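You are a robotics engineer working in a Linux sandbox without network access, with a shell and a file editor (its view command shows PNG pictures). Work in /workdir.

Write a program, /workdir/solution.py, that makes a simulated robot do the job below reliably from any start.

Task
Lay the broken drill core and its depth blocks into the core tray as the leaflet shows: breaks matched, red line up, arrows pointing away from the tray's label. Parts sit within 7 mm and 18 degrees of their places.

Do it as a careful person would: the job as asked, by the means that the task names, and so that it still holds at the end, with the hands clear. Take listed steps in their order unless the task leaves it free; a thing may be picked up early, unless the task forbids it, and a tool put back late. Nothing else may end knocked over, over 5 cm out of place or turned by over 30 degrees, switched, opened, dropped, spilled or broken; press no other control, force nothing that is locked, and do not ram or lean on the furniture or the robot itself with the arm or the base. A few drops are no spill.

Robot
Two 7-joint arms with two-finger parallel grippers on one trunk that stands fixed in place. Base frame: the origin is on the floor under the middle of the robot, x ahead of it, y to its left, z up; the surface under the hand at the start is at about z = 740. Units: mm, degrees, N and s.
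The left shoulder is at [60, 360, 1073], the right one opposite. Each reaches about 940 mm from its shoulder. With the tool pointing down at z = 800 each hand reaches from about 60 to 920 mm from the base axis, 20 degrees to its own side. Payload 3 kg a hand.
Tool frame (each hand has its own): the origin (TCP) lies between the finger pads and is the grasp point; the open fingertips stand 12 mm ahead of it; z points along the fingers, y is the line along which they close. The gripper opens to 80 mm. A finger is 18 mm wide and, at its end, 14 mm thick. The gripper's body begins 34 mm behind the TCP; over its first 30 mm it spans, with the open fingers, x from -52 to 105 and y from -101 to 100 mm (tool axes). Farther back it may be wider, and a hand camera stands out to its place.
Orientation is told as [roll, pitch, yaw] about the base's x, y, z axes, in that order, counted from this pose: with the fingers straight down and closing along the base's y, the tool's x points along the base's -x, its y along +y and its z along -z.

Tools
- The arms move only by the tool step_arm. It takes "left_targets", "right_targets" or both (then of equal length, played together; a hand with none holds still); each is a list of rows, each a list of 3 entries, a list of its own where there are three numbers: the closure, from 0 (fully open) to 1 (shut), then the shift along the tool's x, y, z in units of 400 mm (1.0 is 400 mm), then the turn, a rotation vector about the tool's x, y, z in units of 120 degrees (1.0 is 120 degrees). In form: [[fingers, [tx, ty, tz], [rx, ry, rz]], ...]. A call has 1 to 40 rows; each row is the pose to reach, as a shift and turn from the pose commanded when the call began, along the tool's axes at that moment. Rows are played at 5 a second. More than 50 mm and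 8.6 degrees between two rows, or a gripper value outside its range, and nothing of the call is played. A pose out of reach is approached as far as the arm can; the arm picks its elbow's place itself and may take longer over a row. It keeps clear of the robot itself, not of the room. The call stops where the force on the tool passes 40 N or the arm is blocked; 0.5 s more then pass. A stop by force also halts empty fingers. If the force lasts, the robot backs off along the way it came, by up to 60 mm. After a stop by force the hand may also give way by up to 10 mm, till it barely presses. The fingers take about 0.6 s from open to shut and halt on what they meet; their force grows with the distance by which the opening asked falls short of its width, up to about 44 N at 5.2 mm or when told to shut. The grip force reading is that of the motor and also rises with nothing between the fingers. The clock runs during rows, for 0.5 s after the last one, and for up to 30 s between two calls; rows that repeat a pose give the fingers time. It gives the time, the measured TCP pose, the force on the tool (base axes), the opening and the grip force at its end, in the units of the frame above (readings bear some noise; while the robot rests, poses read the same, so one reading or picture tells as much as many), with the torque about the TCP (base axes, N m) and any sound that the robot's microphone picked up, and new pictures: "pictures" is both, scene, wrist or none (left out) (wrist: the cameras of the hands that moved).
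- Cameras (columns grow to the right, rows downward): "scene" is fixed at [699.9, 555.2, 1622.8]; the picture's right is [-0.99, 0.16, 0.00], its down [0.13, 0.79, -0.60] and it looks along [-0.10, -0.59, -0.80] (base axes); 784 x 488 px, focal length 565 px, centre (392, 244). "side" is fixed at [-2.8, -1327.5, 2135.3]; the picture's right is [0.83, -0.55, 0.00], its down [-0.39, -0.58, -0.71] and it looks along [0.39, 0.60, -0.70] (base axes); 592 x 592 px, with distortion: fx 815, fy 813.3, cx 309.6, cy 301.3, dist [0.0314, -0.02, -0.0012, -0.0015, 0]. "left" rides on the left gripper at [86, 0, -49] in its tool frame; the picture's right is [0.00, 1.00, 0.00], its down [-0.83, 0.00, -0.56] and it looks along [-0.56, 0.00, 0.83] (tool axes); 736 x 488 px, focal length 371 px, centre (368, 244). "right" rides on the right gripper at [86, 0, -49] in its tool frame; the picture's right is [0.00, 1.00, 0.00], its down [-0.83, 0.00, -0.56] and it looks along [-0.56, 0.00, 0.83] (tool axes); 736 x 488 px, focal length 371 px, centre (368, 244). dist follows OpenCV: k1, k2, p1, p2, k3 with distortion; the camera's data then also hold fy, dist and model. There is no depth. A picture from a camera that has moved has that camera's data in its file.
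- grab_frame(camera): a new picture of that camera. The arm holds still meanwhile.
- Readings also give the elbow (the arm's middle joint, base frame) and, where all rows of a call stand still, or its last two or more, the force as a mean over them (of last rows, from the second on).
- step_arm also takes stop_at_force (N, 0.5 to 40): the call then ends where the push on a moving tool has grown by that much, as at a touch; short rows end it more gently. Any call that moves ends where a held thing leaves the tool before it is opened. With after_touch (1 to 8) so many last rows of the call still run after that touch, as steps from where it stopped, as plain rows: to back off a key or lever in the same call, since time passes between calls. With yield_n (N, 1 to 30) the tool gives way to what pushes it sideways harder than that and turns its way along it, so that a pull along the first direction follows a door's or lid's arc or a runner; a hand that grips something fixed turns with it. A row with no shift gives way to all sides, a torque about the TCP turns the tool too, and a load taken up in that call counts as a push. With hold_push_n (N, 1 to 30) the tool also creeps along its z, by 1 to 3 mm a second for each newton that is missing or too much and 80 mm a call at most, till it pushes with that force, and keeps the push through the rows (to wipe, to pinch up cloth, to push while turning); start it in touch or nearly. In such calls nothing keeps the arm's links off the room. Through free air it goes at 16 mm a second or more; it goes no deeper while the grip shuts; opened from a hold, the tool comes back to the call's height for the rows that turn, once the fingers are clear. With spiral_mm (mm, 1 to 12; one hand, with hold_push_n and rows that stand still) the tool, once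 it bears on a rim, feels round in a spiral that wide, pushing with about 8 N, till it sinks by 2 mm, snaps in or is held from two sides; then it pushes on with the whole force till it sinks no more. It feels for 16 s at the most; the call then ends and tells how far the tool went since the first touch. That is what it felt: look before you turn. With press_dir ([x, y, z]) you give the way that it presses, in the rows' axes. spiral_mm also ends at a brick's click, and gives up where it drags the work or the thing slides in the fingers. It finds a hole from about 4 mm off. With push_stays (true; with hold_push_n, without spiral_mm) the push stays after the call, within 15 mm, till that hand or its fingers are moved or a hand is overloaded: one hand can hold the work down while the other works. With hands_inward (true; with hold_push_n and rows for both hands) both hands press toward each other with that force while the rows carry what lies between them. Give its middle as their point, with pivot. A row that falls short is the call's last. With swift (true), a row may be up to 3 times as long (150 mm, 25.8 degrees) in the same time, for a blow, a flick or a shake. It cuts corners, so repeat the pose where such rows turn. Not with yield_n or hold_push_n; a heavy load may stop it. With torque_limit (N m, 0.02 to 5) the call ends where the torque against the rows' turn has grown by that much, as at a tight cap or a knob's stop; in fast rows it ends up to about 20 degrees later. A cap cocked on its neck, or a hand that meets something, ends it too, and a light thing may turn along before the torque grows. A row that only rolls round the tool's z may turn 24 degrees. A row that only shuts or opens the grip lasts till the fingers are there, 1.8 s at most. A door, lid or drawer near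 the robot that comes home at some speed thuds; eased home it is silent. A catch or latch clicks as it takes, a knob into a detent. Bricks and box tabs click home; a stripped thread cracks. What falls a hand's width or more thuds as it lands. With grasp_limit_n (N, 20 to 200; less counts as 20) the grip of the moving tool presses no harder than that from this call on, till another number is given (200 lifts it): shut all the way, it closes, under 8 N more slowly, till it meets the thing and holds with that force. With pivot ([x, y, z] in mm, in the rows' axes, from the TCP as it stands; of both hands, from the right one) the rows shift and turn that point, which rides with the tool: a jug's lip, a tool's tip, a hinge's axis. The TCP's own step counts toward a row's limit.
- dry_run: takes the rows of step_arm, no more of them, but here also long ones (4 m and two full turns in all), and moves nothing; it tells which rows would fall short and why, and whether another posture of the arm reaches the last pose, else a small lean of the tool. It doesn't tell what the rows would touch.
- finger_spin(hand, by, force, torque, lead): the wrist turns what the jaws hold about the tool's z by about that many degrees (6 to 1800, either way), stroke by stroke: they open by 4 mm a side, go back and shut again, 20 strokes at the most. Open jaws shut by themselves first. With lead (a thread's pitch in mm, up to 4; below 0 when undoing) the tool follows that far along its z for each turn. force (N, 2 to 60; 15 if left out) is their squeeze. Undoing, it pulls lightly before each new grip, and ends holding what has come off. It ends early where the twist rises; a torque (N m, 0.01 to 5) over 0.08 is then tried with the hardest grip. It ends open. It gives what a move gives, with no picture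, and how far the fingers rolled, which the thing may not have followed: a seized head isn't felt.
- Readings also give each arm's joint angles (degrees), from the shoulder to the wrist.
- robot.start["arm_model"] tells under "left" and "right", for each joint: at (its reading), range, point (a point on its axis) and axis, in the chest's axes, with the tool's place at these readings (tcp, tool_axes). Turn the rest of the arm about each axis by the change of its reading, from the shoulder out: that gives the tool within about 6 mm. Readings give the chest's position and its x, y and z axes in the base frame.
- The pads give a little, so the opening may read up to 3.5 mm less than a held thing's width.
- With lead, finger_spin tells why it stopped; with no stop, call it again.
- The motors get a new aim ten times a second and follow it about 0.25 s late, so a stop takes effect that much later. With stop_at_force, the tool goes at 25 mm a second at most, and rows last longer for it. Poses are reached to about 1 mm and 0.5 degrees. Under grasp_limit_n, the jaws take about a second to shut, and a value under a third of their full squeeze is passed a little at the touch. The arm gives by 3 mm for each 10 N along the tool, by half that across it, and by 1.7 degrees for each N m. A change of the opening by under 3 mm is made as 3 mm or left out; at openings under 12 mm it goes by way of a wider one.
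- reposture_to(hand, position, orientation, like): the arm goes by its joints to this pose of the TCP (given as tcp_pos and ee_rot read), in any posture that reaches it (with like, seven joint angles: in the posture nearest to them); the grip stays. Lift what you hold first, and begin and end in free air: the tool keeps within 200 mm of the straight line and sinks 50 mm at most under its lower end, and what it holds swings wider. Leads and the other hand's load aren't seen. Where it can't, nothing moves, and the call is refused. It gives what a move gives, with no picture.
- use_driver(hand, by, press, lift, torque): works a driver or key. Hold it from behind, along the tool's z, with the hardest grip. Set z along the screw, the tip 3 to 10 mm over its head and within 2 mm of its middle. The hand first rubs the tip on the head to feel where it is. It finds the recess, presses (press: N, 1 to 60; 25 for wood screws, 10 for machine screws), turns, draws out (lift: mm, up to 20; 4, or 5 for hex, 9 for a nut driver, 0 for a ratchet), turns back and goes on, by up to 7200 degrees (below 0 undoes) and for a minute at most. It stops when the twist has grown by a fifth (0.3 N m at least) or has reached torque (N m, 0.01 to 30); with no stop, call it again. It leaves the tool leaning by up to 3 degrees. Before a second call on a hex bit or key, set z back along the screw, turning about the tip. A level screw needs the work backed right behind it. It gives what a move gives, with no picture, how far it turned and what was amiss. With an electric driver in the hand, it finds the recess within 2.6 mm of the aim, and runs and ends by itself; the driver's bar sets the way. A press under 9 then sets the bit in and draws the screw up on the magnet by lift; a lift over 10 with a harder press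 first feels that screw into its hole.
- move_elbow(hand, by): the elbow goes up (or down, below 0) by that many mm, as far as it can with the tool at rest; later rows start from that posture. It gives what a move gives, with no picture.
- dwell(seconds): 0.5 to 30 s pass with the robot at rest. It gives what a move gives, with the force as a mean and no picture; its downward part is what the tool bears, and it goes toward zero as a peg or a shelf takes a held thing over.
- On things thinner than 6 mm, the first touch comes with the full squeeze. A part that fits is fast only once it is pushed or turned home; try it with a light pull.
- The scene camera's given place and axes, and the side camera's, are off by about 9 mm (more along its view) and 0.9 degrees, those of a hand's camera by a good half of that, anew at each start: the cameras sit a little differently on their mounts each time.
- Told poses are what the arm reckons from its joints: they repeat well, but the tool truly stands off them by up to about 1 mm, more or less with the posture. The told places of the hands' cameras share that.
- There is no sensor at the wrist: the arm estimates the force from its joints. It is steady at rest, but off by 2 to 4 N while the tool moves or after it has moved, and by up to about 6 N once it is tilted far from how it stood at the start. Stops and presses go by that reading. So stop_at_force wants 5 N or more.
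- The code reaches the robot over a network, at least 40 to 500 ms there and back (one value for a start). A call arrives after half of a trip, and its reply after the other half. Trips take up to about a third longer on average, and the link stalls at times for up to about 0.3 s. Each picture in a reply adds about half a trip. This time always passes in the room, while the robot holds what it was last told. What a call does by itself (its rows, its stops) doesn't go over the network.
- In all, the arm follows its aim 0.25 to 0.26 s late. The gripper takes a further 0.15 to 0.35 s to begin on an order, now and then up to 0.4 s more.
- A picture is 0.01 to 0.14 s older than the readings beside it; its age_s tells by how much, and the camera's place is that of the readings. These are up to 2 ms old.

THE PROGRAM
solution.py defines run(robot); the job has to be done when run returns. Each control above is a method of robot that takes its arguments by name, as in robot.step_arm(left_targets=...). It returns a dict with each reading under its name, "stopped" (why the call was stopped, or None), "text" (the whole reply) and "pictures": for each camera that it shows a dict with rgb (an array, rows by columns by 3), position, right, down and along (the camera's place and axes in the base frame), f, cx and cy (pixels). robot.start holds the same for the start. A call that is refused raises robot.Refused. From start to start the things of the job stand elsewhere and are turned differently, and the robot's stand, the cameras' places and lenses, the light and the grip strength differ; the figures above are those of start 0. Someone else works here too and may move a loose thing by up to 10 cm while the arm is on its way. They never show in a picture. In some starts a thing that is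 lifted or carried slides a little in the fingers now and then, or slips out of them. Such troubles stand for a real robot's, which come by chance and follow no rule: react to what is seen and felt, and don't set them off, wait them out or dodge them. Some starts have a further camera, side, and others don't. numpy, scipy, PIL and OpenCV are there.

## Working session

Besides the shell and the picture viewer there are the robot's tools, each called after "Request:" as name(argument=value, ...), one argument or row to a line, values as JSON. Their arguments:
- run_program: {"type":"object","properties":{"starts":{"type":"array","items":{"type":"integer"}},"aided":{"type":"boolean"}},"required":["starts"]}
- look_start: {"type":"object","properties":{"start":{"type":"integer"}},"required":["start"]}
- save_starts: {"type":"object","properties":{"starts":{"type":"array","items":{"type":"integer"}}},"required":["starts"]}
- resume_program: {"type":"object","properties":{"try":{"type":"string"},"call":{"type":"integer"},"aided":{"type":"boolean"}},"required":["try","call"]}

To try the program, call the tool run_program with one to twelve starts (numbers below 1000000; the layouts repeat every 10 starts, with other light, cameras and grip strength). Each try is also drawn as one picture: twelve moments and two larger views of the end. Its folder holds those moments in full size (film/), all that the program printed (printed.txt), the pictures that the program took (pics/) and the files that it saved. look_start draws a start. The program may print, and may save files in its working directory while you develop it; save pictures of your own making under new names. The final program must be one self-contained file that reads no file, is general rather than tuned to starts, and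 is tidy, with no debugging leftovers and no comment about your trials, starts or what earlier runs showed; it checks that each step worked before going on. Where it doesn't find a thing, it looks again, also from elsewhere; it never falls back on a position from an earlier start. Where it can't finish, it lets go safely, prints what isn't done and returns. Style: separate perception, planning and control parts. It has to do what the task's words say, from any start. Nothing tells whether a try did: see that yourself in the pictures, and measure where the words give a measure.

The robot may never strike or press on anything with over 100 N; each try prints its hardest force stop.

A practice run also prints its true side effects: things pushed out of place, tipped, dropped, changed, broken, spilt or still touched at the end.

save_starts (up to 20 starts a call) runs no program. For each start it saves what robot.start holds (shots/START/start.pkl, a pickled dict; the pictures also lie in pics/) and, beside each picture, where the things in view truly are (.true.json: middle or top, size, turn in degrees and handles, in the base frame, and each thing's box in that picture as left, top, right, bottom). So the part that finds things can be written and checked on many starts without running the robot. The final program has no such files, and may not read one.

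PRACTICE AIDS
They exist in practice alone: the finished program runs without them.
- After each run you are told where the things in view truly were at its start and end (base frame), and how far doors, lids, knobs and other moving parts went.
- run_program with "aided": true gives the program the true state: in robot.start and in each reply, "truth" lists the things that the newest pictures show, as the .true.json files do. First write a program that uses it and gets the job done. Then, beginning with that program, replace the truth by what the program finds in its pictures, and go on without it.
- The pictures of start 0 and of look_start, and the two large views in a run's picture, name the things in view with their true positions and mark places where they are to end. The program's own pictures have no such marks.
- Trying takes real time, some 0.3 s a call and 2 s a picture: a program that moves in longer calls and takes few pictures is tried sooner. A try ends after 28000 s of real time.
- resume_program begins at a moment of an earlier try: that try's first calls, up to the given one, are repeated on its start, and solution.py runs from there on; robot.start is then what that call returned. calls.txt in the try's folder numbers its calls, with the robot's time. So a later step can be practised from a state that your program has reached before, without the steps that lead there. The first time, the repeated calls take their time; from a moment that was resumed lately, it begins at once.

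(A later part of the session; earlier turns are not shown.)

View /workdir/v/a.png

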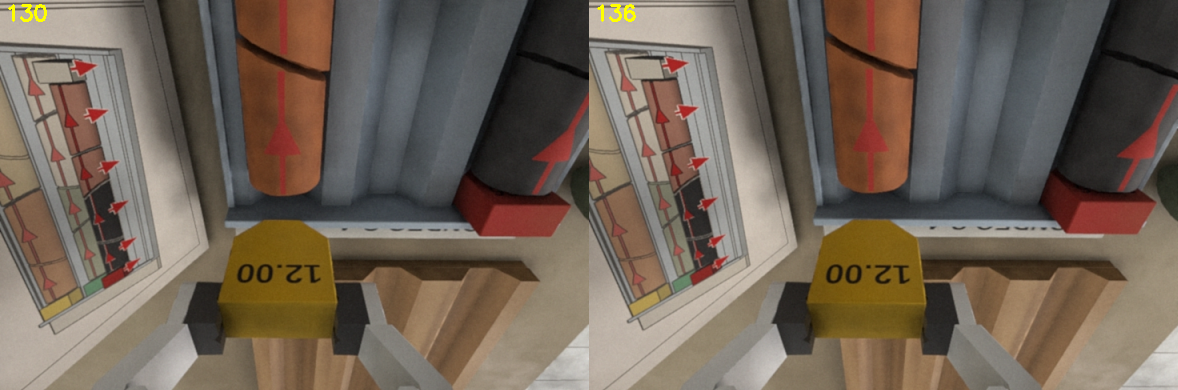

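```bash
cd /workdir && ls && wc -l src/[a-z]_*.py && cat src/f_control.py
```

```text
base31.txt
colstat.py
colstat2.py
colstat3.py
dev.py
e.py
e1.py
e10.py
e11.py
e12.py
e13.py
e14.py
e15.py
e16.py
e17.py
e18.py
e19.py
e2.py
e3.py
e4.py
e5.py
e6.py
e7.py
e8.py
e9.py
ed.py
evc.py
evm.py
fit_tray.py
fv.py
kin.py
lg.sh
lib0.py
mk.sh
mkres.py
mont.py
new31.txt
o0.txt
o1.txt
o2.txt
pics
pv.py
runs
shots
sim.py
solution.py
src
src_bak1
src_bak2
src_bak3
src_bak4
src_bak5
src_bak6
src_bak7
src_bak8
start0
t1.py
t10.py
t11.py
t12.py
t13.py
t14.py
t15.py
t16.py
t17.py
t18.py
t19.py
t2.py
t20.py
t21.py
t22.py
t23.py
t24.py
t25.py
t26.py
t27.py
t28.py
t29.py
t3.py
t30.py
t31.py
t32.py
t33.py
t34.py
t35.py
t36.py
t37.py
t38.py
t39.py
t4.py
t40.py
t41.py
t42.py
t43.py
t44.py
t45.py
t46.py
t47.py
t48.py
t5.py
t50.py
t51.py
t52.py
t53.py
t54.py
t55.py
t56.py
t57.py
t58.py
t59.py
t6.py
t60.py
t61.py
t62.py
t63.py
t64.py
t65.py
t66.py
t67.py
t68.py
t69.py
t7.py
t70.py
t71.py
t72.py
t73.py
t74.py
t75.py
t8.py
t9.py
v
   371 src/a_model.py
   247 src/b_percept.py
   262 src/c_find.py
   251 src/d_scene.py
   502 src/e_plan.py
   411 src/f_control.py
  2044 total


# ======================================================================================
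# Control
# ======================================================================================

class Stuck(Exception):
    """The job can't go on."""


class Arm:
    """One arm with its gripper and its camera."""
    ROWS_A_CALL = 22

    def __init__(self, robot, side):
        self.robot, self.side, self.camera = robot, side, Camera()
        self.home = tool_pose(np.multiply(HOME_PLACE, (1, SIDES[side], 1)))
        self.home_joints = np.multiply(HOME_JOINTS, np.resize([SIDES[side], 1.0], 7))
        self.opening = WIDE_OPEN
        self.read(robot.start)

    def read(self, reply):
        roll, pitch, yaw = reply[f"{self.side}_ee_rot"]
        self.pose = pose(reply[f"{self.side}_tcp_pos"], yaw, pitch, roll) @ FINGERS_DOWN
        self.gap, self.elbow = reply[f"{self.side}_finger_gap"], reply[f"{self.side}_elbow"]
        self.joints = reply[f"{self.side}_joint angles"]

    @property
    def flipped(self):
        return abs(self.joints[4]) > 130

    @property
    def holding(self):
        return self.opening == 0 and self.gap > 10

    def play(self, tools, **options):
        """Plays tool poses as the rows of one call, and tells whether it ran to its end."""
        rows = [[float(1 - self.opening / WIDE_OPEN), (step[:3, 3] / 400).tolist(), (turn_of(step) / 120).tolist()]
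                for step in inverse(self.pose) @ [*tools, tools[-1]]]
        reply = self.robot.step_arm(**{f"{self.side}_targets": rows}, **options)
        self.read(reply)
        return not reply["stopped"]

    def follow(self, path, **options):
        """Moves along a path of tool poses, and tells whether the tool came to rest at the last one."""
        for tools in np.array_split(path, np.ceil(len(path) / self.ROWS_A_CALL)):
            leeway = 3 + norm((tools[-1] - self.pose)[:3, 3]) / 100
            if not (self.play(tools, **options) and alike(self.pose, tools[-1], 1.3, 0.8)):
                self.play([self.pose] * 3)
            if not alike(self.pose, tools[-1], leeway, leeway / 2):
                return False
        return True

    def raise_elbow(self):
        """Brings a sagging elbow back up to where the planner takes it to be."""
        sag = postures_of(self.side, self.pose[None]).elbows[0, 2] - self.elbow[2]
        if sag > 20:
            with contextlib.suppress(self.robot.Refused):
                self.read(self.robot.move_elbow(hand=self.side, by=float(sag)))

    def reposture(self, tool, joints):
        """Goes by the joints to a pose in free air, which undoes whatever twist they have taken on."""
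        with contextlib.suppress(self.robot.Refused):
            self.read(self.robot.reposture_to(hand=self.side, position=tool[:3, 3].tolist(), like=joints.tolist(),
                                              orientation=angles_of(tool @ FINGERS_DOWN)[::-1].tolist()))

    def unflip(self):
        """Turns a flipped wrist back. The arm first swings up about its shoulder, as it can in any posture."""
        shoulder = pose(SHOULDERS[self.side])
        tool = inverse(shoulder) @ self.pose
        turn = unit(np.cross(tool[:3, 3], Z)) * np.degrees((30 - tool[2, 3]) / norm(tool[:3, 3]))
        if self.follow(np.array([moved(shoulder, turn=share * turn) @ tool for share in np.linspace(0, 1, 13)])):
            for joints in np.linspace(self.joints, self.home_joints, 7)[1:]:
                self.reposture(tool_at(self.robot.start["arm_model"][self.side], joints), joints)

    def move(self, *tools):
        return self.follow(path_through(self.side, [self.pose, *tools]))

    def feel(self, *tools, force=10.0):
        """Like move, but slowly, and only until the tool meets something."""
        return self.follow(path_through(self.side, [self.pose, *tools], 4.5), stop_at_force=force)

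    def grip(self, opening):
        self.opening = opening
        self.follow(np.array([self.pose] * 2))

    def look(self):
        reply = self.robot.grab_frame(camera=self.side)
        boxes = apply(self.pose, HAND_CORNERS.fingers(self.gap)).reshape(2, -1, 8, 3)
        covers = [np.concatenate(pair) for finger in boxes for pair in itertools.pairwise(finger)]
        return Picture(reply["pictures"][self.side], self.camera, covers)


class Job:
    """Lays the parts in the leaflet's order."""
    TRIES, SETBACKS, FAILED_WAYS = 24, 3, 16
    GOOD_FIT, PASSABLE_FIT = (4.0, 6.0), (5.5, 12.0)

    def __init__(self, robot):
        self.arms = {side: Arm(robot, side) for side in SIDES}
        self.scene = Scene()
        self.planner = Planner(self.scene)
        self.tray_disturbed, self.failed_ways = False, 0

    def run(self):
        if not any(self.survey(shift) for shift in (0 * X, -40 * X + 60 * Y, -60 * Y - 60 * Z)):
            print("The tray could not be found.")
            return
        for part in self.scene.parts:
            self.search(part)
        for _ in range(3):
            turns = []
            while due := [part for part in self.undone() if turns.count(part) < 2]:
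                turns.append(due[0])
                self.lay(due[0])
                if self.tray_disturbed:
                    self.inspect()
            self.inspect()
            if not self.undone():
                distance, angle = np.max([self.scene.misfit(part) for part in self.scene.parts], axis=0)
                print(f"Done: all parts are seen within {distance:.1f} mm and {angle:.1f} degrees of their places.")
                return

    def undone(self):
        return [part for part in self.scene.parts if not self.sits(part, self.PASSABLE_FIT)]

    def sits(self, part, limits):
        return np.less(self.scene.misfit(part), limits).all()

    def survey(self, shift):
        """Looks the table over from high up and from close by, and maps all that is on it."""
        scene, cameras = self.scene, [Camera() for _ in SIDES]
        for arm, camera in zip(self.arms.values(), cameras):
            arm.camera = camera
        self.arms["right"].move(self.arms["right"].home)
        high = self.tour({side: [tool_pose(shift + (440, y + step, 1230), 0, -14) for y in ys for step in (35, 8, -35)]
                          for side, ys in (("left", [300]), ("right", [-150, -560]))})
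        for camera in cameras:
            camera.table_colour = usual_table_colour([view for view in high if view.camera is camera], scene.height)
        if not scene.find_tray(high):
            return False
        low = self.tour({side: self.close_views(side) for side in SIDES})
        if not scene.calibrate(low, cameras):
            return False
        for picture in high + low:
            picture.locate()
            scene.note_bare_table(picture)
        scene.find_outline()
        scene.leaflet = find_leaflet(high[::3] + low, scene.tray.pose)
        scene.find_racks(high[::3] + low)
        scene.find_parts(high[::3] + low)
        scene.find_clutter(zip(high[::3], high[1::3], high[2::3]), high + low)
        return True

    def tour(self, views):
        """Pictures from poses high enough to need no planning, one arm after the other."""
        pictures = []
        for side, tools in views.items():
            arm = self.arms[side]
            for tool in tools:
                arm.move(tool)
                pictures.append(arm.look())
            if arm.move(arm.home):
                arm.reposture(arm.home, arm.home_joints)
        return pictures

    def close_views(self, side):
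        """Poses that show an end of the tray from several sides, and then the table beside it."""
        views = [(-85, 130, 160, 85, 0), (-55, 130, 160, 0, -15), (-105, 130, 160, 0, 12), (-85, 150, 160, -85, 0),
                 (0, 320, 220, 0, -6), (-170, 250, 260, 0, 5), (-170, 440, 260, 0, 5)]
        return [tool_pose(self.scene.tray.pose[:3, 3] + (x, y * SIDES[side], z), yaw * SIDES[side], pitch)
                for x, y, z, yaw, pitch in views]

    def travel(self, arm, goal, load=None):
        """Brings a hand to a pose by a clear path, with the other arm out of the way."""
        return all(self.park(other) for other in self.arms.values() if other is not arm) and self.go(arm, goal, load)

    def go(self, arm, goal, load=None):
        path = self.planner.route(arm.side, arm.pose, goal, max(arm.opening, arm.gap), load)
        if arrived := path is not None and arm.follow(path):
            arm.raise_elbow()
        elif arm.flipped:
            arm.unflip()
        self.failed_ways = 0 if arrived else self.failed_ways + 1
        if self.failed_ways == self.FAILED_WAYS:
            raise Stuck(f"the {arm.side} arm doesn't get where it is sent")
        return arrived

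    def park(self, arm):
        if not alike(arm.pose, arm.home, 30, 10) and self.go(arm, arm.home):
            arm.reposture(arm.home, arm.home_joints)
        return alike(arm.pose, arm.home, 150, 180)

    def look_at(self, point, distance):
        """A picture of a point, or None where no hand gets there."""
        side, tool = self.planner.view_of(point, distance)
        return self.arms[side].look() if side and self.travel(self.arms[side], tool) else None

    def search(self, part):
        """Looks for a part: closely wherever there is a clue, and then all over the table.

        It may have shoved others aside and lie in their room, so those are measured anew where it doesn't show.
        """
        scene = self.scene
        spots = [scene.tray.pose[:3, 3] + (x, y, 0) for x, y in
                 ((-130, -440), (-130, -150), (-130, 150), (-130, 440), (0, 0), (110, -350), (110, 380))]
        spots.sort(key=lambda spot: min((norm(spot - clue[:3, 3]) for clue in part.clues), default=0))
        followed = 0
        while part.pose is None and spots:
            if followed < min(len(part.clues), 5):
                spot, distance = np.r_[part.clues[followed][:2, 3], scene.height + 20], 210
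                followed += 1
            else:
                spot, distance = spots.pop(0), 330
            if picture := self.look_at(spot, distance):
                scene.review(picture)
                if part.pose is None and (neighbours := scene.parts_shown(picture, spot, distance / 2)):
                    scene.review(picture, neighbours)
        return part.pose is not None

    def lay(self, part):
        """Moves a part until it is seen to sit at its place, or no way is left."""
        setbacks = 0
        for _ in range(self.TRIES):
            if setbacks == self.SETBACKS or not self.search(part) or self.sits(part, self.GOOD_FIT):
                return
            move = self.planner.next_move(part)
            if not (self.make(move, part) if move.side else self.rake_in(part)):
                setbacks += 1
                self.inspect()
                if part.pose is not None and (picture := self.look_at(part.pose[:3, 3], 210)):
                    self.scene.review(picture, [part])

    def make(self, move, part):
        """Makes a move for a part's sake, unless a close look speaks against it. Tells whether its way was free."""
        if (move := self.approach(move)).side and not self.sits(part, self.GOOD_FIT):
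            if move.kind is touches:
                self.stroke(move)
            elif (move := self.pick(move)).side:
                return self.put(move) or move.part.pose is None
        return True

    def approach(self, move):
        """Takes a close look at a part from above its grasp, and gives the move as it should then be made."""
        arm, part, expected = self.arms[move.side], move.part, move.part.pose
        arm.opening = move.opening
        if arrived := self.travel(arm, above(expected @ move.grasp, HOVER)):
            self.scene.review(arm.look(), [part])
        else:
            self.park(arm)
        if not arrived or part.pose is None:
            self.planner.mishaps[arm.side].append(expected @ move.grasp)
        elif alike(part.pose, expected, 12, 15):
            return self.planner.refined(move)
        return NO_MOVE

    def stroke(self, move):
        """Rolls or drags a part a little way under a fingertip, and looks how it has come to lie."""
        arm, part = self.arms[move.side], move.part
        way = STROKE * unit((move.end - part.pose)[:3, 3] * (1, 1, 0))
        end = stroked(part, way)
        tool = moved(part.pose @ move.grasp, ((end - part.pose)[:3, 3] - way) / 2)
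        arm.feel(above(tool, HOVER - 10), moved(tool, 6 * Z), moved(tool, -4 * Z))
        if alike(arm.pose, tool, 6, 3):
            arm.feel(moved(arm.pose, -3 * Z), moved(arm.pose, way - 3 * Z), force=25.0)
            part.pose = end
        else:
            self.planner.mishaps[arm.side].append(tool)
        arm.move(above(arm.pose, 15), above(arm.pose, HOVER))
        self.scene.review(arm.look(), [part])

    def rake_in(self, part):
        """Rolls a core that lies beyond reach nearer with another, and puts that back. Tells whether it got to."""
        if not (move := self.planner.take_rake(part)).side:
            return (move := self.planner.fetch_rake(part)).side and self.make(move, part)
        if not (move := self.approach(move)).side or part.pose is None:
            return False
        rake = Thing(move.part.shape, move.part.pose)
        if not self.pick(move).side:
            return False
        strokes = self.rake_with(move, rake, part)
        if self.still_held(self.arms[move.side], move.part):
            self.put(move._replace(end=rake.pose))
        return strokes > 0

    def rake_with(self, move, rake, part):
        """Makes a few strokes with the held rake, and tells how many. It tilts in the fingers, so each goes deeper."""
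        arm, tool = self.arms[move.side], move.end @ move.grasp
        load, strokes = apply(inverse(move.grasp), rake.shape.skin), 0
        while self.travel(arm, tool @ pose(-2 * HOVER * Z), load):
            picture = arm.look()
            picture.cover(apply(arm.pose @ inverse(move.grasp), 1.1 * rake.shape.corners))
            self.scene.review(picture, [part])
            if strokes == 4 or not arm.holding or part.pose is None or self.planner.next_move(part).side:
                break
            way, starts = self.planner.raking(part, rake)
            ready = self.planner.release(move, starts)
            if not (ready.side and self.travel(arm, moved(ready.end @ move.grasp, HOVER * Z), load)):
                break
            start = moved(ready.end @ move.grasp, -(3 + 4 * strokes) * Z)
            arm.feel(start, moved(start, way - 4 * Z), force=20.0)
            tool, part.pose, strokes = arm.pose, stroked(part, way), strokes + 1
        return strokes

    def pick(self, move):
        """Grips and lifts a part, and gives the move to go on with if the part is then in the hand."""
        arm, part, tool = self.arms[move.side], move.part, move.part.pose @ move.grasp
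        arm.opening = move.opening
        if arm.feel(above(tool, HOVER - 10), tool):
            arm.grip(0)
            if not arm.holding or move.kind is square_grasps and abs(arm.gap + SPARE_OPENING - move.opening) > 4:
                arm.grip(move.opening)
        if not arm.holding:
            self.planner.mishaps[arm.side].append(tool)
            arm.move(above(arm.pose, HOVER + tool[2, 3] - arm.pose[2, 3]))
            return NO_MOVE
        if move.kind is skew_grasps and isinstance(part.shape, Core) and arm.gap < 2 * Core.RADIUS + 2:
            move = squared(move)
        arm.move(moved(arm.pose, 12 * Z), moved(arm.pose, self.planner.hover_at(part.pose) * Z))
        return move if self.still_held(arm, part) else NO_MOVE

    def still_held(self, arm, part):
        """Whether a part is in the hand. If it has slipped out, it is to be looked for under the hand."""
        part.clues = [arm.pose] + (part.clues[:1] if part.held else [])
        part.pose, part.held = None, arm.holding
        if not part.held:
            print(f"The {part.name} slipped out of the hand.")
            arm.opening = WIDE_OPEN
            self.tray_disturbed |= self.scene.tray.distance(arm.pose[None, :3, 3], 200)[0] < 200
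        return part.held

    def put(self, move):
        """Lets the held part go at the move's end, or else at some free spot. Tells whether it got to its end."""
        arm, part = self.arms[move.side], move.part
        to_place, diverted = self.scene.misfit(part, move.end)[0] < 1, False
        for attempt in range(5):
            hover = moved(move.end @ move.grasp, self.planner.hover_at(move.end) * Z)
            arrived = self.travel(arm, hover, apply(inverse(move.grasp), part.shape.skin))
            picture = arm.look()
            if not self.still_held(arm, part):
                return False
            if move.kind is square_grasps:
                move = move._replace(grasp=self.scene.measure_grasp(picture, part, arm.pose, move.grasp))
            picture.cover(apply(arm.pose @ inverse(move.grasp), 1.1 * part.shape.corners))
            self.scene.measure_tray(picture)
            self.scene.review(picture)
            ends = self.planner.goals(part, np.arange(-6, 6.1, 1.5)) if to_place else [(move.end, 0.0)]
            ready = self.planner.release(move, [pair for pair in ends if alike(pair[0], move.end, 15, 30)])
            if arrived and ready.side and self.lower(arm, ready):
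                self.let_go(arm, ready)
                return not diverted
            if not self.still_held(arm, part):
                return False
            self.planner.mishaps[arm.side].append(move.end @ move.grasp)
            if attempt or not ready.side:
                spare = self.planner.release(move, self.planner.rests(part, part.shape.rests_near(move.end), False))
                if spare.side:
                    move, to_place, diverted = spare, False, True
        self.touch_down(arm)
        self.let_go(arm, move)
        return False

    def lower(self, arm, move):
        """Brings the held part down clear of its neighbours, and then up against them."""
        tool = moved(move.end @ move.grasp, max(move.lift, 0.5) * Z)
        entry = moved(tool, self.planner.entry(move.part, move.end) + 2 * Z)
        arm.feel(moved(entry, (self.planner.hover_at(move.end) - 10) * Z), entry, moved(tool, 2 * Z), tool)
        if alike(arm.pose, tool, 4 if move.kind is square_grasps else 10, 3) or alike(arm.pose, entry, 3, 3):
            return True
        arm.move(moved(arm.pose, (HOVER + tool[2, 3] - arm.pose[2, 3]) * Z))
        return False

    def touch_down(self, arm):
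        arm.feel(moved(arm.pose, (self.scene.height + PAD_AHEAD - arm.pose[2, 3]) * Z))

    def let_go(self, arm, move):
        """Opens the hand, draws it back and looks how the part has come to lie."""
        move.part.pose, move.part.held = moved(arm.pose @ inverse(move.grasp), -move.lift * Z), False
        arm.grip(move.opening)
        arm.move(above(arm.pose, 15), above(arm.pose, HOVER))
        self.scene.review(arm.look(), [move.part])

    def inspect(self):
        """Measures all parts in the tray once more from above."""
        self.tray_disturbed = False
        for x in (95, -95):
            if picture := self.look_at(apply(self.scene.tray.pose, (x, -10, 20)), 250):
                self.scene.measure_tray(picture)
                self.scene.review(picture, [part for part in self.scene.parts
                                            if part.place[0, 3] * x > 0 and self.scene.misfit(part)[0] < 20])

    def finish(self):
        """Sets down whatever is still held, takes the hands clear and tells what isn't done."""
        for part in self.undone():
            print(f"Not done: the {part.name} is not at its place in the tray.")
        for arm in self.arms.values():
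            if arm.holding:
                self.touch_down(arm)
                arm.grip(min(arm.gap + SPARE_OPENING, WIDE_OPEN))
                arm.move(above(arm.pose, HOVER))
            self.park(arm)


def run(robot):
    job = Job(robot)
    try:
        job.run()
    except (Stuck, robot.Refused) as reason:
        print(f"The job was broken off: {reason}")
    finally:
        job.finish()
```

```bash
cd /workdir && cat src/e_plan.py
```

```text
# ======================================================================================
# Planning
# ======================================================================================

HOVER, LOW_HOVER, SPARE_OPENING, SKEW_OPENING, STROKE, SURE_REACH = 55.0, 25.0, 8.0, 52.0, 34.0, 900.0

# forearms point from the wrist up the forearm's axis, whose heel lies beside the elbow; aside points from the tool's
# axis to the wrist; twists tell how far the last joint is turned from the middle of its range.
Postures = namedtuple("Postures", "wrists elbows forearms aside twists")

# Poses of the tool in a part's frame. kind is the function that lists them.
Grasps = namedtuple("Grasps", "kind tools openings costs")

# One hold of a part, which is let go at end, raised by lift; or one stroke that takes it toward end.
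Move = namedtuple("Move", "cost part side kind grasp opening end lift", defaults=[None] * 7)
NO_MOVE = Move(np.inf)


def first_move(moves):
    return next((move for move in moves if move.side), NO_MOVE)


def side_near(thing):
    return min(SIDES, key=lambda side: norm(thing.pose[:3, 3] - SHOULDERS[side]))


def postures_of(side, tools):
    """How the arm stands, with its elbow raised, at these tool poses."""
    axes, shoulder = tools[:, :3, 2], SHOULDERS[side]
    behind, heels = tools[:, :3, 3] - WRIST_BEHIND * axes, shoulder
    for _ in range(3):
        aside = unit(heels - behind - axes * dot(heels - behind, axes)[:, None])
        wrists = behind + WRIST_ASIDE * aside
        span, outward = norm(wrists - shoulder)[:, None], unit(wrists - shoulder)
        along = (span ** 2 + UPPER_ARM ** 2 - FOREARM ** 2) / (2 * span)
        rise, up = np.sqrt(np.maximum(UPPER_ARM ** 2 - along ** 2, 0)), unit(Z - outward * outward[:, 2:])
        elbows = shoulder + along * outward + rise * up
        heels = elbows + FOREARM_ASIDE * unit(rise * outward + (span - along) * up)
    twists = wrapped(bearing(aside, tools[:, :3, 0], tools[:, :3, 1]) + 45 * SIDES[side])
    return Postures(wrists, elbows, unit(heels - wrists), aside, twists)


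def posture_costs(side, tools):
    """How awkward these tool poses are for the arm; infinite where it can't take them or its wrist might flip."""
    wrists, _, forearms, aside, twists = postures_of(side, tools)
    axes, outward = tools[:, :3, 2], wrists - SHOULDERS[side]
    slack, twist = UPPER_ARM + FOREARM - norm(outward), np.abs(twists)
    bend, tilt = bearing(forearms, -axes, aside), tilt_of(tools @ FINGERS_DOWN)
    unflipped = dot(np.cross(axes, aside), unit(np.cross(Z, outward))) > -0.3
    strains = np.maximum([tilt / 25, np.maximum((25 - slack) / 12, 0) ** 1.5, (twist - 130) / 14, (18 - bend) / 12], 0)
    off_trunk = (slack < 470) & (tools[:, 0, 3] > np.interp(tools[:, 2, 3], (900, 1000), (400, 280)))
    in_range = (slack > 6) & (twist < 156) & (bend > 3) & (bend < 145) & (tilt < 56)
    return np.where(unflipped & off_trunk & in_range, np.square(strains).sum(axis=0), np.inf)


def split(side, tool):
    """A tool pose as position, lean and yaw, with the yaw counted within the range of the arm's last joint."""
    lean = unit(np.cross(tool[:3, 2], Z)) * tilt_of(tool @ FINGERS_DOWN)
    yaw = angles_of(moved(tool, turn=-lean) @ FINGERS_DOWN)[0]
    outward = tool[:3, 3] - SHOULDERS[side]
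    twist = postures_of(side, tool[None]).twists[0]
    rough_yaw = np.degrees(np.arctan2(outward[1], outward[0])) - 45 * SIDES[side] + twist
    return np.r_[tool[:3, 3], lean[:2], rough_yaw + wrapped(yaw - rough_yaw)]


def path_through(side, tools, stride=30.0):
    """Tool poses in short steps from the first of the given ones through the others."""
    path = [tools[0]]
    for start, end in itertools.pairwise(split(side, tool) for tool in tools):
        count = int(np.ceil(max(norm((end - start)[:3]) / stride, norm((end - start)[3:]) / 7.0)))
        path += [moved(tool_pose(step[:3], step[5]), turn=np.r_[step[3:5], 0])
                 for step in np.linspace(start, end, count + 1)[1:]]


def above(tools, height):
    """Tool poses drawn upward in the plane of the pads, so that open fingers slip past what is between them."""
    closing = tools[..., :3, 1]
    return moved(tools, height * unit(Z - closing * closing[..., 2:]))


def pad_depth(pitch):
    """How far a pad reaches below the TCP when the tool is pitched."""
    return PAD_AHEAD * np.cos(np.radians(pitch)) + PAD_HALF_WIDTH * abs(np.sin(np.radians(pitch)))


def some_of(grasps, chosen):
    return Grasps(grasps.kind, *(values[chosen] for values in grasps[1:]))


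def grasps_from(kind, shape, holds):
    """Each hold is a frame on the part, how far the pads reach past it, the tool's pitch, the opening and a cost."""
    tools = np.array([frame @ pose((0, 0, pad_depth(pitch) - bite), 0, pitch) for frame, bite, pitch, _, _ in holds])
    tools = (tools[:, None] @ [FINGERS_DOWN, pose(yaw=180) @ FINGERS_DOWN]).reshape(-1, 4, 4)
    behind = dot(tools[:, :3, 2], tools[:, :3, 3]) - (tools[:, :3, 2] @ shape.corners.T).min(axis=1)
    return some_of(Grasps(kind, tools, *np.repeat([hold[3:] for hold in holds], 2, axis=0).T), behind < PALM_BEHIND - 1)


@functools.cache
def square_grasps(part):
    """The tool's poses in a part's frame in which the pads lie flat on the part."""
    if isinstance(shape := part.shape, Core):
        return grasps_from(square_grasps, shape, [
            (pose((x, 0, 0), roll=roll), bite, pitch, 2 * Core.RADIUS + SPARE_OPENING, cost + (x / 11) ** 2)
            for x in (0, -12, 12, -24, 24) if abs(x) < shape.length / 2 - 12
            for roll in np.arange(-180, 180, 4.5) for pitch in range(-50, 51, 10)
            for bite, cost in ((9.0, 0.0), (4.8, 0.4), (2.6, 1.5 + abs(pitch) / 10))])
    return grasps_from(square_grasps, shape, [
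        (pose(z * Z, yaw, quarter), bite, pitch, 2 * half_width + SPARE_OPENING, cost + z / 4)
        for yaw, half_width in ((0, shape.high[1]), (90, shape.high[0]))
        for quarter, z in ((0, 0), (180, 0), (90, 0), (-90, 0), (90, 9), (-90, 9)) for pitch in range(-50, 51, 5)
        for bite, cost in ((6.0, 0.0), (0.0, 0.4), (-8.5, 1.5)) if quarter == 0 or bite >= 0])


def contact_lengths(core, level, tools):
    """For each tool pose, how long a stretch of a core both pads close on. Its slanted ends don't count."""
    (x_low, _, z_low), (x_high, _, z_high), _ = FINGER_BOXES[0]
    start, end = core.prisms[0].ends + np.abs(core.prisms[0].slopes) * (Core.RADIUS, -Core.RADIUS)
    flanks = apply(level, grid(np.arange(start, end), (Core.RADIUS, -Core.RADIUS), [0]).reshape(-1, 3))
    x, _, z = apply(inverse(tools), flanks).T
    return ((x_low < x) & (x < x_high) & (z_low < z) & (z < z_high)).reshape(-1, 2, len(tools)).sum(axis=0).min(axis=0)


def skew_grasps(part):
    """Grasps aslant across a part as it lies, or by a core's ends. They serve to bring it out of an awkward spot."""
    shape, (_, slope, roll) = part.shape, angles_of(part.pose)
    if isinstance(shape, Core):
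        level = pose(roll=-roll)
        ways = [(90, 0, 9.0, 0), (90, 0, 1.0, 1), (0, 0, -2.0, 8)]
        ways += [(skew, x, bite, abs(skew) / 18 + abs(x) / 10)
                 for skew in (22, -22, 33, -33) for x in range(-24, 25, 8) for bite in (6.0, 11.0)]
    else:
        level = pose(pitch=slope, roll=roll).T
        ways = [(skew, 0, bite, 12 * (1 - np.abs(level @ pose(yaw=skew))[:, 1].max()) - bite / 4)
                for skew in range(0, 180, 15) for bite in (6.0, 1.0, -4.0)]
    _, tools, _, costs = grasps_from(skew_grasps, shape, [
        (level @ pose(yaw=skew, roll=lean) @ pose(x * X), bite, pitch, WIDE_OPEN, cost + abs(lean) / 10)
        for skew, x, bite, cost in ways for lean in range(-12, 13, 4) for pitch in range(-50, 51, 5)])
    if isinstance(shape, Core):
        aslant = np.abs(tools[:, 0, 1] * norm(tools[:, 1:3, 1])) > 0.28
        contacts = contact_lengths(shape, level, tools[aslant])
        costs[aslant] += np.where(contacts >= 12, 40 / contacts.clip(1), np.inf)
    gaps = np.concatenate([shape.distance(apply(some, HAND.fingers(WIDE_OPEN)), 20).min(axis=1)
                           for some in np.array_split(tools, 40)])
    openings = np.clip(WIDE_OPEN - 2 * (gaps - 6), SKEW_OPENING, WIDE_OPEN)
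    return some_of(Grasps(skew_grasps, tools, openings, costs), gaps > 2.5)


def touches(part):
    """The tool's poses in which one fingertip of the open hand lies on top of a part, where it won't tip it up."""
    tools, costs, spread = [], [], max(int(part.shape.high[0] - 26) // 5, 0)
    for yaw, lean, pitch in itertools.product(range(0, 360, 15), (18, 12, -12, -18), range(-40, 41, 10)):
        tool = pose(yaw=yaw, roll=lean) @ tool_pose((0, 0, 0), 0, pitch)
        for finger in np.split(apply(tool, HAND_CORNERS.fingers(WIDE_OPEN)), 2):
            tip = finger[finger[:, 2] < finger[:, 2].min() + 0.1].mean(axis=0)
            for x in 5 * np.arange(-spread, spread + 1):
                tools.append(moved(tool, x * X - tip))
                costs.append((x / 10) ** 2)
    corners = apply(part.pose, part.shape.corners)
    highest = corners[:, 2].max()
    top = pose((*corners[corners[:, 2] > highest - 3, :2].mean(axis=0), highest), angles_of(part.pose)[0])
    return Grasps(touches, inverse(part.pose) @ top @ tools, np.full(len(tools), WIDE_OPEN), np.array(costs))


def stroked(part, way):
    """A part's pose once a fingertip on its top has gone some way. It slides along, but a core rolls sideways."""
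    right = np.cross(part.pose[:3, 0], Z)
    rolled = way @ right / 2 * part.can_roll
    return moved(part.pose @ pose(roll=np.degrees(rolled / Core.RADIUS)), way - rolled * right)


def squared(move):
    """A move as it is once the jaws have turned a core that lay aslant between them."""
    up, closing = move.part.pose[2, :3], move.grasp[:3, 1]
    turn = moved(pose(), turn=up * np.degrees(np.arctan(closing[0] / (closing @ np.cross(up, X)))))
    return move._replace(grasp=turn @ move.grasp, end=move.end @ turn.T, opening=2 * Core.RADIUS + SPARE_OPENING)


def short_of(rest, start, shape):
    """The pose in which a part is let go for a rest. One hold can't make a quarter turn, so it tips the last bit."""
    axis = np.cross(rest[2, :3], start[2, :3])
    end = rest @ moved(pose(), turn=-15 * axis * (norm(axis) > 0.95))
    return moved(end, (apply(rest, shape.corners)[:, 2].min() - apply(end, shape.corners)[:, 2].min()) * Z)


class Planner:
    """Chooses moves and paths that keep the hand clear of all that the scene holds."""
    REGRASP, CLUTTER_RADIUS = 12.0, 10.0

    def __init__(self, scene):
        self.scene = scene
        self.mishaps = {side: [] for side in SIDES}

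    def room(self, points, without=None, limit=16.0):
        """For each row of points, their least distance from the table and from all that is on it."""
        columns = np.ascontiguousarray(np.moveaxis(points, -1, 0))
        lows, highs = columns.min(axis=2).T - limit, columns.max(axis=2).T + limit
        room = np.minimum(lows[:, 2] - self.scene.height, 0) + limit
        for thing in self.scene.solids(without):
            corners = apply(thing.pose, thing.shape.corners)
            near = ((lows < corners.max(axis=0)) & (highs > corners.min(axis=0))).all(axis=1)
            if near.any():
                room[near] = np.minimum(room[near], thing.distance(points[near], limit).min(axis=1))
        near = self.scene.clutter.query((lows + highs) / 2, distance_upper_bound=400)[0] < norm(highs - lows) / 2
        distances = self.scene.clutter.query(points[near], distance_upper_bound=limit + self.CLUTTER_RADIUS)[0]
        room[near] = np.minimum(room[near], distances.min(axis=1) - self.CLUTTER_RADIUS)
        return room

    def finger_room(self, tools, openings, without=None, hand=HAND):
        return self.room(apply(tools, hand.fingers(openings)), without)

    def arm_room(self, side, tools, without=None, hand=HAND):
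        """The room around the hand's body, the wrist and the forearm."""
        wrists, _, forearms, aside, _ = postures_of(side, tools)
        across = np.cross(tools[:, :3, 2], aside)
        balls = [tools[:, :3, 3] - behind * tools[:, :3, 2] for behind in (140, 190, 240)]
        balls += [wrists + 50 * sign * across + back * forearms for sign in (-1, 0, 1) for back in (0, 70, 140)]
        return np.minimum(self.room(apply(tools, hand.body), without), self.room(np.stack(balls, 1), without, 71) - 55)

    def reach_costs(self, side, tools):
        """The cost of gripping or letting go at these tool poses, were there room all round."""
        costs = np.full(len(tools), np.inf)
        upright = (tools[:, 2, 2] < -0.55) & (np.abs(tools[:, 2, 1]) < 0.4)
        costs[upright] = posture_costs(side, tools[upright])
        return costs + sum(5 * alike(tools, mishap, 15, 12) for mishap in self.mishaps[side])

    def room_costs(self, side, part, tools, openings, most_lift, hand=HAND):
        """The cost of tight room at these tool poses, and how far each has to be raised to clear the fingers."""
        lifts, costs = np.zeros(len(tools)), np.full(len(tools), np.inf)
        fingers = self.finger_room(tools, openings, part, hand)
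        if (wide := openings >= SKEW_OPENING).any():
            fingers[wide] = np.minimum(fingers[wide], self.finger_room(tools[wide], 0.6 * openings[wide], part, hand))
        while (tight := (fingers < 0.8) & (lifts + 1.0 - fingers <= most_lift)).any():
            lifts[tight] += 1.0 - fingers[tight]
            fingers[tight] = self.finger_room(moved(tools[tight], lifts[tight, None] * Z), openings[tight], part, hand)
        clear = fingers >= 0.8
        if clear.any():
            tools = moved(tools[clear], lifts[clear, None] * Z)
            approach = np.concatenate([tools, above(tools, HOVER / 2), above(tools, HOVER), moved(tools, HOVER * Z)])
            body = self.arm_room(side, approach, part, hand).reshape(4, -1).min(axis=0)
            costs[clear] = np.where(body > 2, 5 * np.exp(-body / 3) + (lifts[clear] / 2.5) ** 2, np.inf)
        return costs, lifts

    def best_move(self, part, start, ends, bound=np.inf, grasps=None, sides=SIDES):
        """The best way to take a part in a single hold from a pose to any of some (pose, extra cost) pairs.

        The cheapest grasps are checked first with the hand's corners, and then with its whole skin.
        """
        grasps, best = grasps or square_grasps(part), Move(bound)
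        options, most_lift = {}, 0 if grasps.kind is touches else 6
        for side in sides:
            costs = grasps.costs + self.reach_costs(side, start @ grasps.tools)
            options[side] = some_of(grasps._replace(costs=costs), costs < bound)
        for (end, extra), side in itertools.product(ends, sides):
            kind, tools, openings, floor = some_of(options[side], options[side].costs + extra < best.cost)
            picks, puts = start @ tools, end @ tools
            floor = floor + extra + self.reach_costs(side, puts)
            costs, lifts, checks = floor.copy(), np.zeros(len(floor)), np.zeros(len(floor), int)
            while costs.min(initial=np.inf) < best.cost:
                first = costs.argmin()
                if checks[first] == 2:
                    best = Move(costs[first], part, side, kind, tools[first], openings[first], end, lifts[first])
                    break
                hand, count = ((HAND_CORNERS, 100), (HAND, 6))[checks[first]]
                due = np.flatnonzero((checks == checks[first]) & (costs < best.cost))
                due = due[np.argsort(costs[due])[:count]]
                checks[due] += 1
                costs[due] = floor[due] + self.room_costs(side, part, picks[due], openings[due], 0, hand)[0]
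                due = due[costs[due] < best.cost]
                more, lifts[due] = self.room_costs(side, part, puts[due], openings[due], most_lift, hand)
                costs[due] += more
        return best if best.side else NO_MOVE

    def goals(self, part, rolls=(0, -4.5, 4.5)):
        """The poses in which a part may be let go at its place; a core rights itself from a slight roll."""
        return [(place @ pose(roll=roll), (roll / 2.5) ** 2) for place in self.scene.places(part)
                for roll in (rolls if isinstance(part.shape, Core) else [0])]

    def free_spots(self, part):
        """Places on the bare table with much room around them, near the robot's middle."""
        points = GROUND + self.scene.height * Z
        bare = self.scene.bare.copy()
        for thing in self.scene.solids():
            bare[thing.distance(points + 10 * Z, 8) < 6] = thing is part and not self.scene.floor_under(part.pose)
        space = ndimage.distance_transform_edt(ndimage.binary_closing(bare)) * CELL
        farthest = np.max([norm((points - shoulder)[..., :2]) for shoulder in SHOULDERS.values()], axis=0)
        worth = (space > 30) * (np.minimum(space, 70) - np.maximum(farthest - 760, 0) / 8)
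        return [points[cell] for cell in itertools.islice(peaks_of(worth, 0, 50), 8)]

    def rests(self, part, attitudes, in_tray=True):
        """Free poses, each with a cost, in which a part can be set down to be taken anew; the cheapest first."""
        rests = [(pose(spot, yaw) @ rest, 2 + 0.3 * rank + 1.5 * abs(np.sin(np.radians(yaw))) + tilt_of(rest) / 2)
                 for rank, spot in enumerate(self.free_spots(part)) for rest in attitudes for yaw in range(0, 360, 45)]
        if in_tray and any(tilt_of(rest) < 1 for rest in attitudes):
            rests += [(self.scene.tray.pose @ pose((x, y, part.place[2, 3]), yaw), 0.0)
                      for x in range(-90, 91, 45) for y in (-TRAY_PITCH, 0) if y < part.place[1, 3] for yaw in (0, 180)]
        skins = apply(np.reshape([rest for rest, _ in rests], (-1, 4, 4)), part.shape.skin)
        free = self.room(skins + 2 * Z, part) > 0.5
        for other in self.scene.known_parts(part):
            free &= other.distance(skins, 20).min(axis=1) > 18
        return sorted(itertools.compress(rests, free), key=lambda pair: pair[1])

    def move_on(self, part):
        """The move that takes a part to its place, or else to a rest from which that is easier."""
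        goals = self.goals(part)
        best, found = self.best_move(part, part.pose, goals), 0
        if best.cost < self.REGRASP + 4:
            return best
        attitudes = [rest for rest in part.shape.rests_near(part.pose) if tilt_of(rest) < tilt_of(part.pose) + 9]
        for rest, extra in self.rests(part, attitudes):
            bound = best.cost - self.REGRASP
            if bound <= extra or found == 5:
                break
            move = self.best_move(part, part.pose, [(short_of(rest, part.pose, part.shape), extra)], bound)
            if move.side:
                own, *others = part.shape.rests_near(rest)
                righter = [(short_of(rest @ inverse(own) @ other, rest, part.shape), self.REGRASP + tilt_of(other) / 3)
                           for other in others if tilt_of(other) < tilt_of(rest) - 9]
                onward = self.best_move(part, rest, goals + righter, bound - move.cost)
                if onward.side:
                    best, found = move._replace(cost=move.cost + onward.cost + self.REGRASP), found + 1
        return best

    def move_aside(self, part):
        """A move that takes a part, much as it lies, to a free spot of the table."""
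        def to_table(grasps, attitude):
            if not self.can_take(part, part.pose, grasps):
                return NO_MOVE
            rests = [(rest, extra) for rest, extra in self.rests(part, [attitude], False)
                     if norm((rest - part.pose)[:2, 3]) > 150]
            return self.best_move(part, part.pose, rests, grasps=grasps)

        attitude = part.shape.rests_near(part.pose)[0]
        if (move := to_table(square_grasps(part), attitude)).side:
            return move
        if isinstance(part.shape, Block):
            attitude = pose((0, 0, 0), 0, *angles_of(part.pose)[1:])
            attitude[2, 3] = -apply(attitude, part.shape.corners)[:, 2].min()
        return to_table(skew_grasps(part), attitude)

    def stroke_on(self, part, suits):
        """A stroke that rolls or drags a part over the table toward the nearest pose that suits."""
        best, scene = NO_MOVE, self.scene
        if scene.floor_under(part.pose):
            return best
        margin, grasps = min(scene.gap_to_edge(part.pose) - 12, 90), touches(part)
        for way in apply(pose(yaw=angles_of(part.pose)[0]), STROKE * np.array([Y, -Y, X, -X])):
            for count in range(1, 7):
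                end = stroked(part, count * way)
                if scene.gap_to_edge(end) < margin or self.room(apply(end[None], part.shape.skin) + 4 * Z, part) < 2:
                    break
                if suits(end):
                    shift = (way + (stroked(part, way) - part.pose)[:3, 3]) / 2
                    ends = [(moved(part.pose, shift - 3 * Z), count * STROKE / 2)]
                    move = self.best_move(part, part.pose, ends, best.cost, grasps)
                    best = move if move.side else best
                    break
        return best

    def can_take(self, part, frame, grasps=None, bound=30.0):
        return bool(self.best_move(part, frame, [(frame, 0.0)], bound, grasps).side)

    def next_move(self, part):
        """The next move toward laying a part. It may be that of another part, which is in the way."""
        def within(others, frame, distance):
            gaps = {other: other.distance(apply(frame, part.shape.skin), 100).min() for other in others}
            return sorted((other for other in gaps if gaps[other] < distance), key=gaps.get)

        def moves():
            yield from map(self.move_aside, within(loose, place, 15))
            if within(loose, place, -3):
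                return
            if tilt_of(part.pose) > 45:
                yield self.stroke_on(part, lambda end: tilt_of(end) < 30 and self.can_take(part, end, bound=3.0))
            if self.can_take(part, part.pose):
                yield self.move_on(part)
                if self.scene.gap_to_things(part, apply(part.pose, part.shape.skin), 30) == 30:
                    yield from map(self.move_aside, within(later, place, 30))
                    return
            yield self.move_aside(part)
            yield from map(self.move_aside, within(loose, part.pose, 60))
            yield self.stroke_on(part, lambda end: self.can_take(part, end))
            yield from map(self.move_aside, within(later, part.pose, 30))

        place, known = self.scene.places(part)[0], self.scene.known_parts()
        loose = [other for other in known if other is not part and self.scene.misfit(other)[0] > 12]
        later = known[known.index(part) + 1:]
        return first_move(moves())

    def rakes(self, part):
        """The cores that may serve to rake a part in, should it lie beyond reach; loose and long ones first."""
        far = part.can_roll and norm(part.pose[:3, 3] - SHOULDERS[side_near(part)]) > SURE_REACH
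        return sorted((other for other in self.scene.known_parts(part) if far and other.can_roll),
                      key=lambda other: 20 * (self.scene.misfit(other)[0] < 12) - other.shape.length)

    def raking(self, part, rake):
        """The stroke by which a held core's far end rolls another nearer: its way, and (pose, cost) pairs to start in.

        There are no such pairs where the part has no room to roll, or would only roll past the arm.
        """
        outward = unit((part.pose[:3, 3] - SHOULDERS[side_near(part)]) * (1, 1, 0))
        along = part.pose[:3, 0] * (part.pose[:3, 0] @ outward)
        way, starts = STROKE * unit(along - outward), []
        ahead = apply(stroked(part, 1.5 * way)[None], part.shape.skin)
        if norm(along - outward) > 0.1 and self.room(ahead + 4 * Z, part) > 2:
            spot = part.pose[:3, 3] - along * (part.shape.length / 2 - 13) - way / 4 + Core.RADIUS * Z
            for turn, (yaw, pitch) in itertools.product((0, 20, -20), ((0, 14), (180, -14))):
                start = pose(spot, bearing(outward, X, Y) + turn + yaw, pitch, angles_of(rake.pose)[2])
                tip = min(apply(start, rake.shape.corners), key=Z.dot)
                starts.append((moved(start, spot - tip), abs(turn) / 10))
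        return way, starts

    def hold_out(self, part, rake, frame):
        """The move that takes a rake up from a pose and holds it out to a part."""
        return self.best_move(rake, frame, self.raking(part, rake)[1], sides=[side_near(part)])

    def take_rake(self, part):
        return first_move(self.hold_out(part, rake, rake.pose) for rake in self.rakes(part))

    def fetch_rake(self, part):
        """A move that sets a core down where it can be taken up as a rake."""
        def handy_rests(rake):
            rests = self.rests(rake, rake.shape.rests_near(rake.pose)[:1], False)[:12]
            return [(rest, extra) for rest, extra in rests if self.hold_out(part, rake, rest).side]

        return first_move(self.best_move(rake, rake.pose, handy_rests(rake)) for rake in self.rakes(part))

    def refined(self, move):
        """Much the same move, fitted to the pose that its part is now known to have."""
        grasps = move.kind(move.part)
        ends = self.goals(move.part) if self.scene.misfit(move.part, move.end)[0] < 1 else [(move.end, 0.0)]
        return self.best_move(move.part, move.part.pose, ends, move.cost + 8,
                              some_of(grasps, alike(grasps.tools, move.grasp, 15, 20)), [move.side])

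    def release(self, move, ends):
        """The move, its part already held, led to the best of some (pose, extra cost) pairs."""
        if not ends:
            return NO_MOVE
        tools = np.array([end for end, _ in ends]) @ move.grasp
        costs, lifts = self.room_costs(move.side, move.part, tools, np.full(len(ends), move.opening), 8)
        costs += self.reach_costs(move.side, tools).clip(max=60) + [extra for _, extra in ends]
        best = costs.argmin()
        return move._replace(cost=costs[best], end=ends[best][0], lift=lifts[best]) if costs[best] < np.inf else NO_MOVE

    def hover_at(self, frame):
        """How high a part is held above a pose that it leaves or is bound for."""
        return HOVER if self.scene.floor_under(frame) else LOW_HOVER

    def entry(self, part, end):
        """The shift along the tray at which a part comes down clear of its neighbours."""
        shifts = np.arange(-10, 24, 0.5)[:, None] * self.scene.tray.pose[:3, 0]
        slices = np.concatenate([part.shape.corners * (share, 1, 1) for share in np.linspace(0, 1, 15)])
        room = self.room(apply(end, slices) + 8 * Z + shifts[:, None], part, 5.5)
        return shifts[np.argmax(room - 0.02 * norm(shifts))]

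    def view_of(self, point, distance):
        """The arm and the tool pose that best show a point from above; None for both where there is none."""
        aim = CAMERA_PLACE + distance * CAMERA_AIM
        yaws, pitches = grid((0, -35, 35), (15, 0, -15, -30)).reshape(-1, 2).T
        tools = np.array([tool_pose(point, yaw, pitch) @ pose(-aim) for yaw, pitch in zip(yaws, pitches)])
        best = np.inf, None, None
        for side in SIDES:
            clear = np.minimum(self.arm_room(side, tools), self.finger_room(tools, WIDE_OPEN)) > 15
            costs = posture_costs(side, tools) + np.abs(yaws) / 50 - pitches / 12 - SIDES[side] * point[1] / 200
            if clear.any() and costs[clear].min() < best[0]:
                best = costs[clear].min(), side, tools[clear][costs[clear].argmin()]
        return best[1:]

    def route(self, side, start, goal, opening, load=None):
        """A clear path between two tool poses, or None.

        load is a held part's points in the tool's frame. It is kept low near the table's edge, or away from it.
        """
        def via(tool, pull):
            level = tool[2, 3] if load is None else max(start[2, 3], goal[2, 3])
            inward = unit((SHOULDERS[side] - tool[:3, 3]) * [1, 1, 0])
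            return moved(tool, (level + rise - tool[2, 3]) * Z + pull * inward)

        def exposure(tool):
            return max(1 - self.scene.gap_to_edge(tool) / 130, 0) * (tool[2, 3] - self.scene.height) / 25

        best, least = None, np.inf
        stride, pulls = (30, (0, 60, 160, 260)) if load is None else (20, (0, 60, -90, 160, 260))
        ways = itertools.product((0, 25, 45, 80, 150), pulls, pulls, (0, 1))
        for cost, rise, first, last, upright in sorted((np.abs(way) @ (2, 1, 1, 90) / 30, *way) for way in ways):
            if cost < least:
                vias = [via(start, first), via(goal, last)]
                if upright:
                    midway = (split(side, vias[0]) + split(side, vias[1])) / 2
                    vias.insert(1, tool_pose(midway[:3], midway[5]))
                path = path_through(side, [start, *vias, goal], stride)
                cost += 30 * np.isinf(posture_costs(side, path[1:-1])).sum()
                cost += 0 if load is None else sum(map(exposure, path))
            if cost < least:
                rooms = [self.arm_room(side, path, hand=ROUGH_HAND), self.finger_room(path, opening, hand=ROUGH_HAND)]
                room = np.min(rooms if load is None else rooms + [self.room(apply(path, load))], axis=0)
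                cost += np.sum(((14 - room[1:-1]).clip(0) / 4) ** 4)
                if cost < least and room.min() > min(1.5, room[0] - 1):
                    best, least = path, cost
        return best
```

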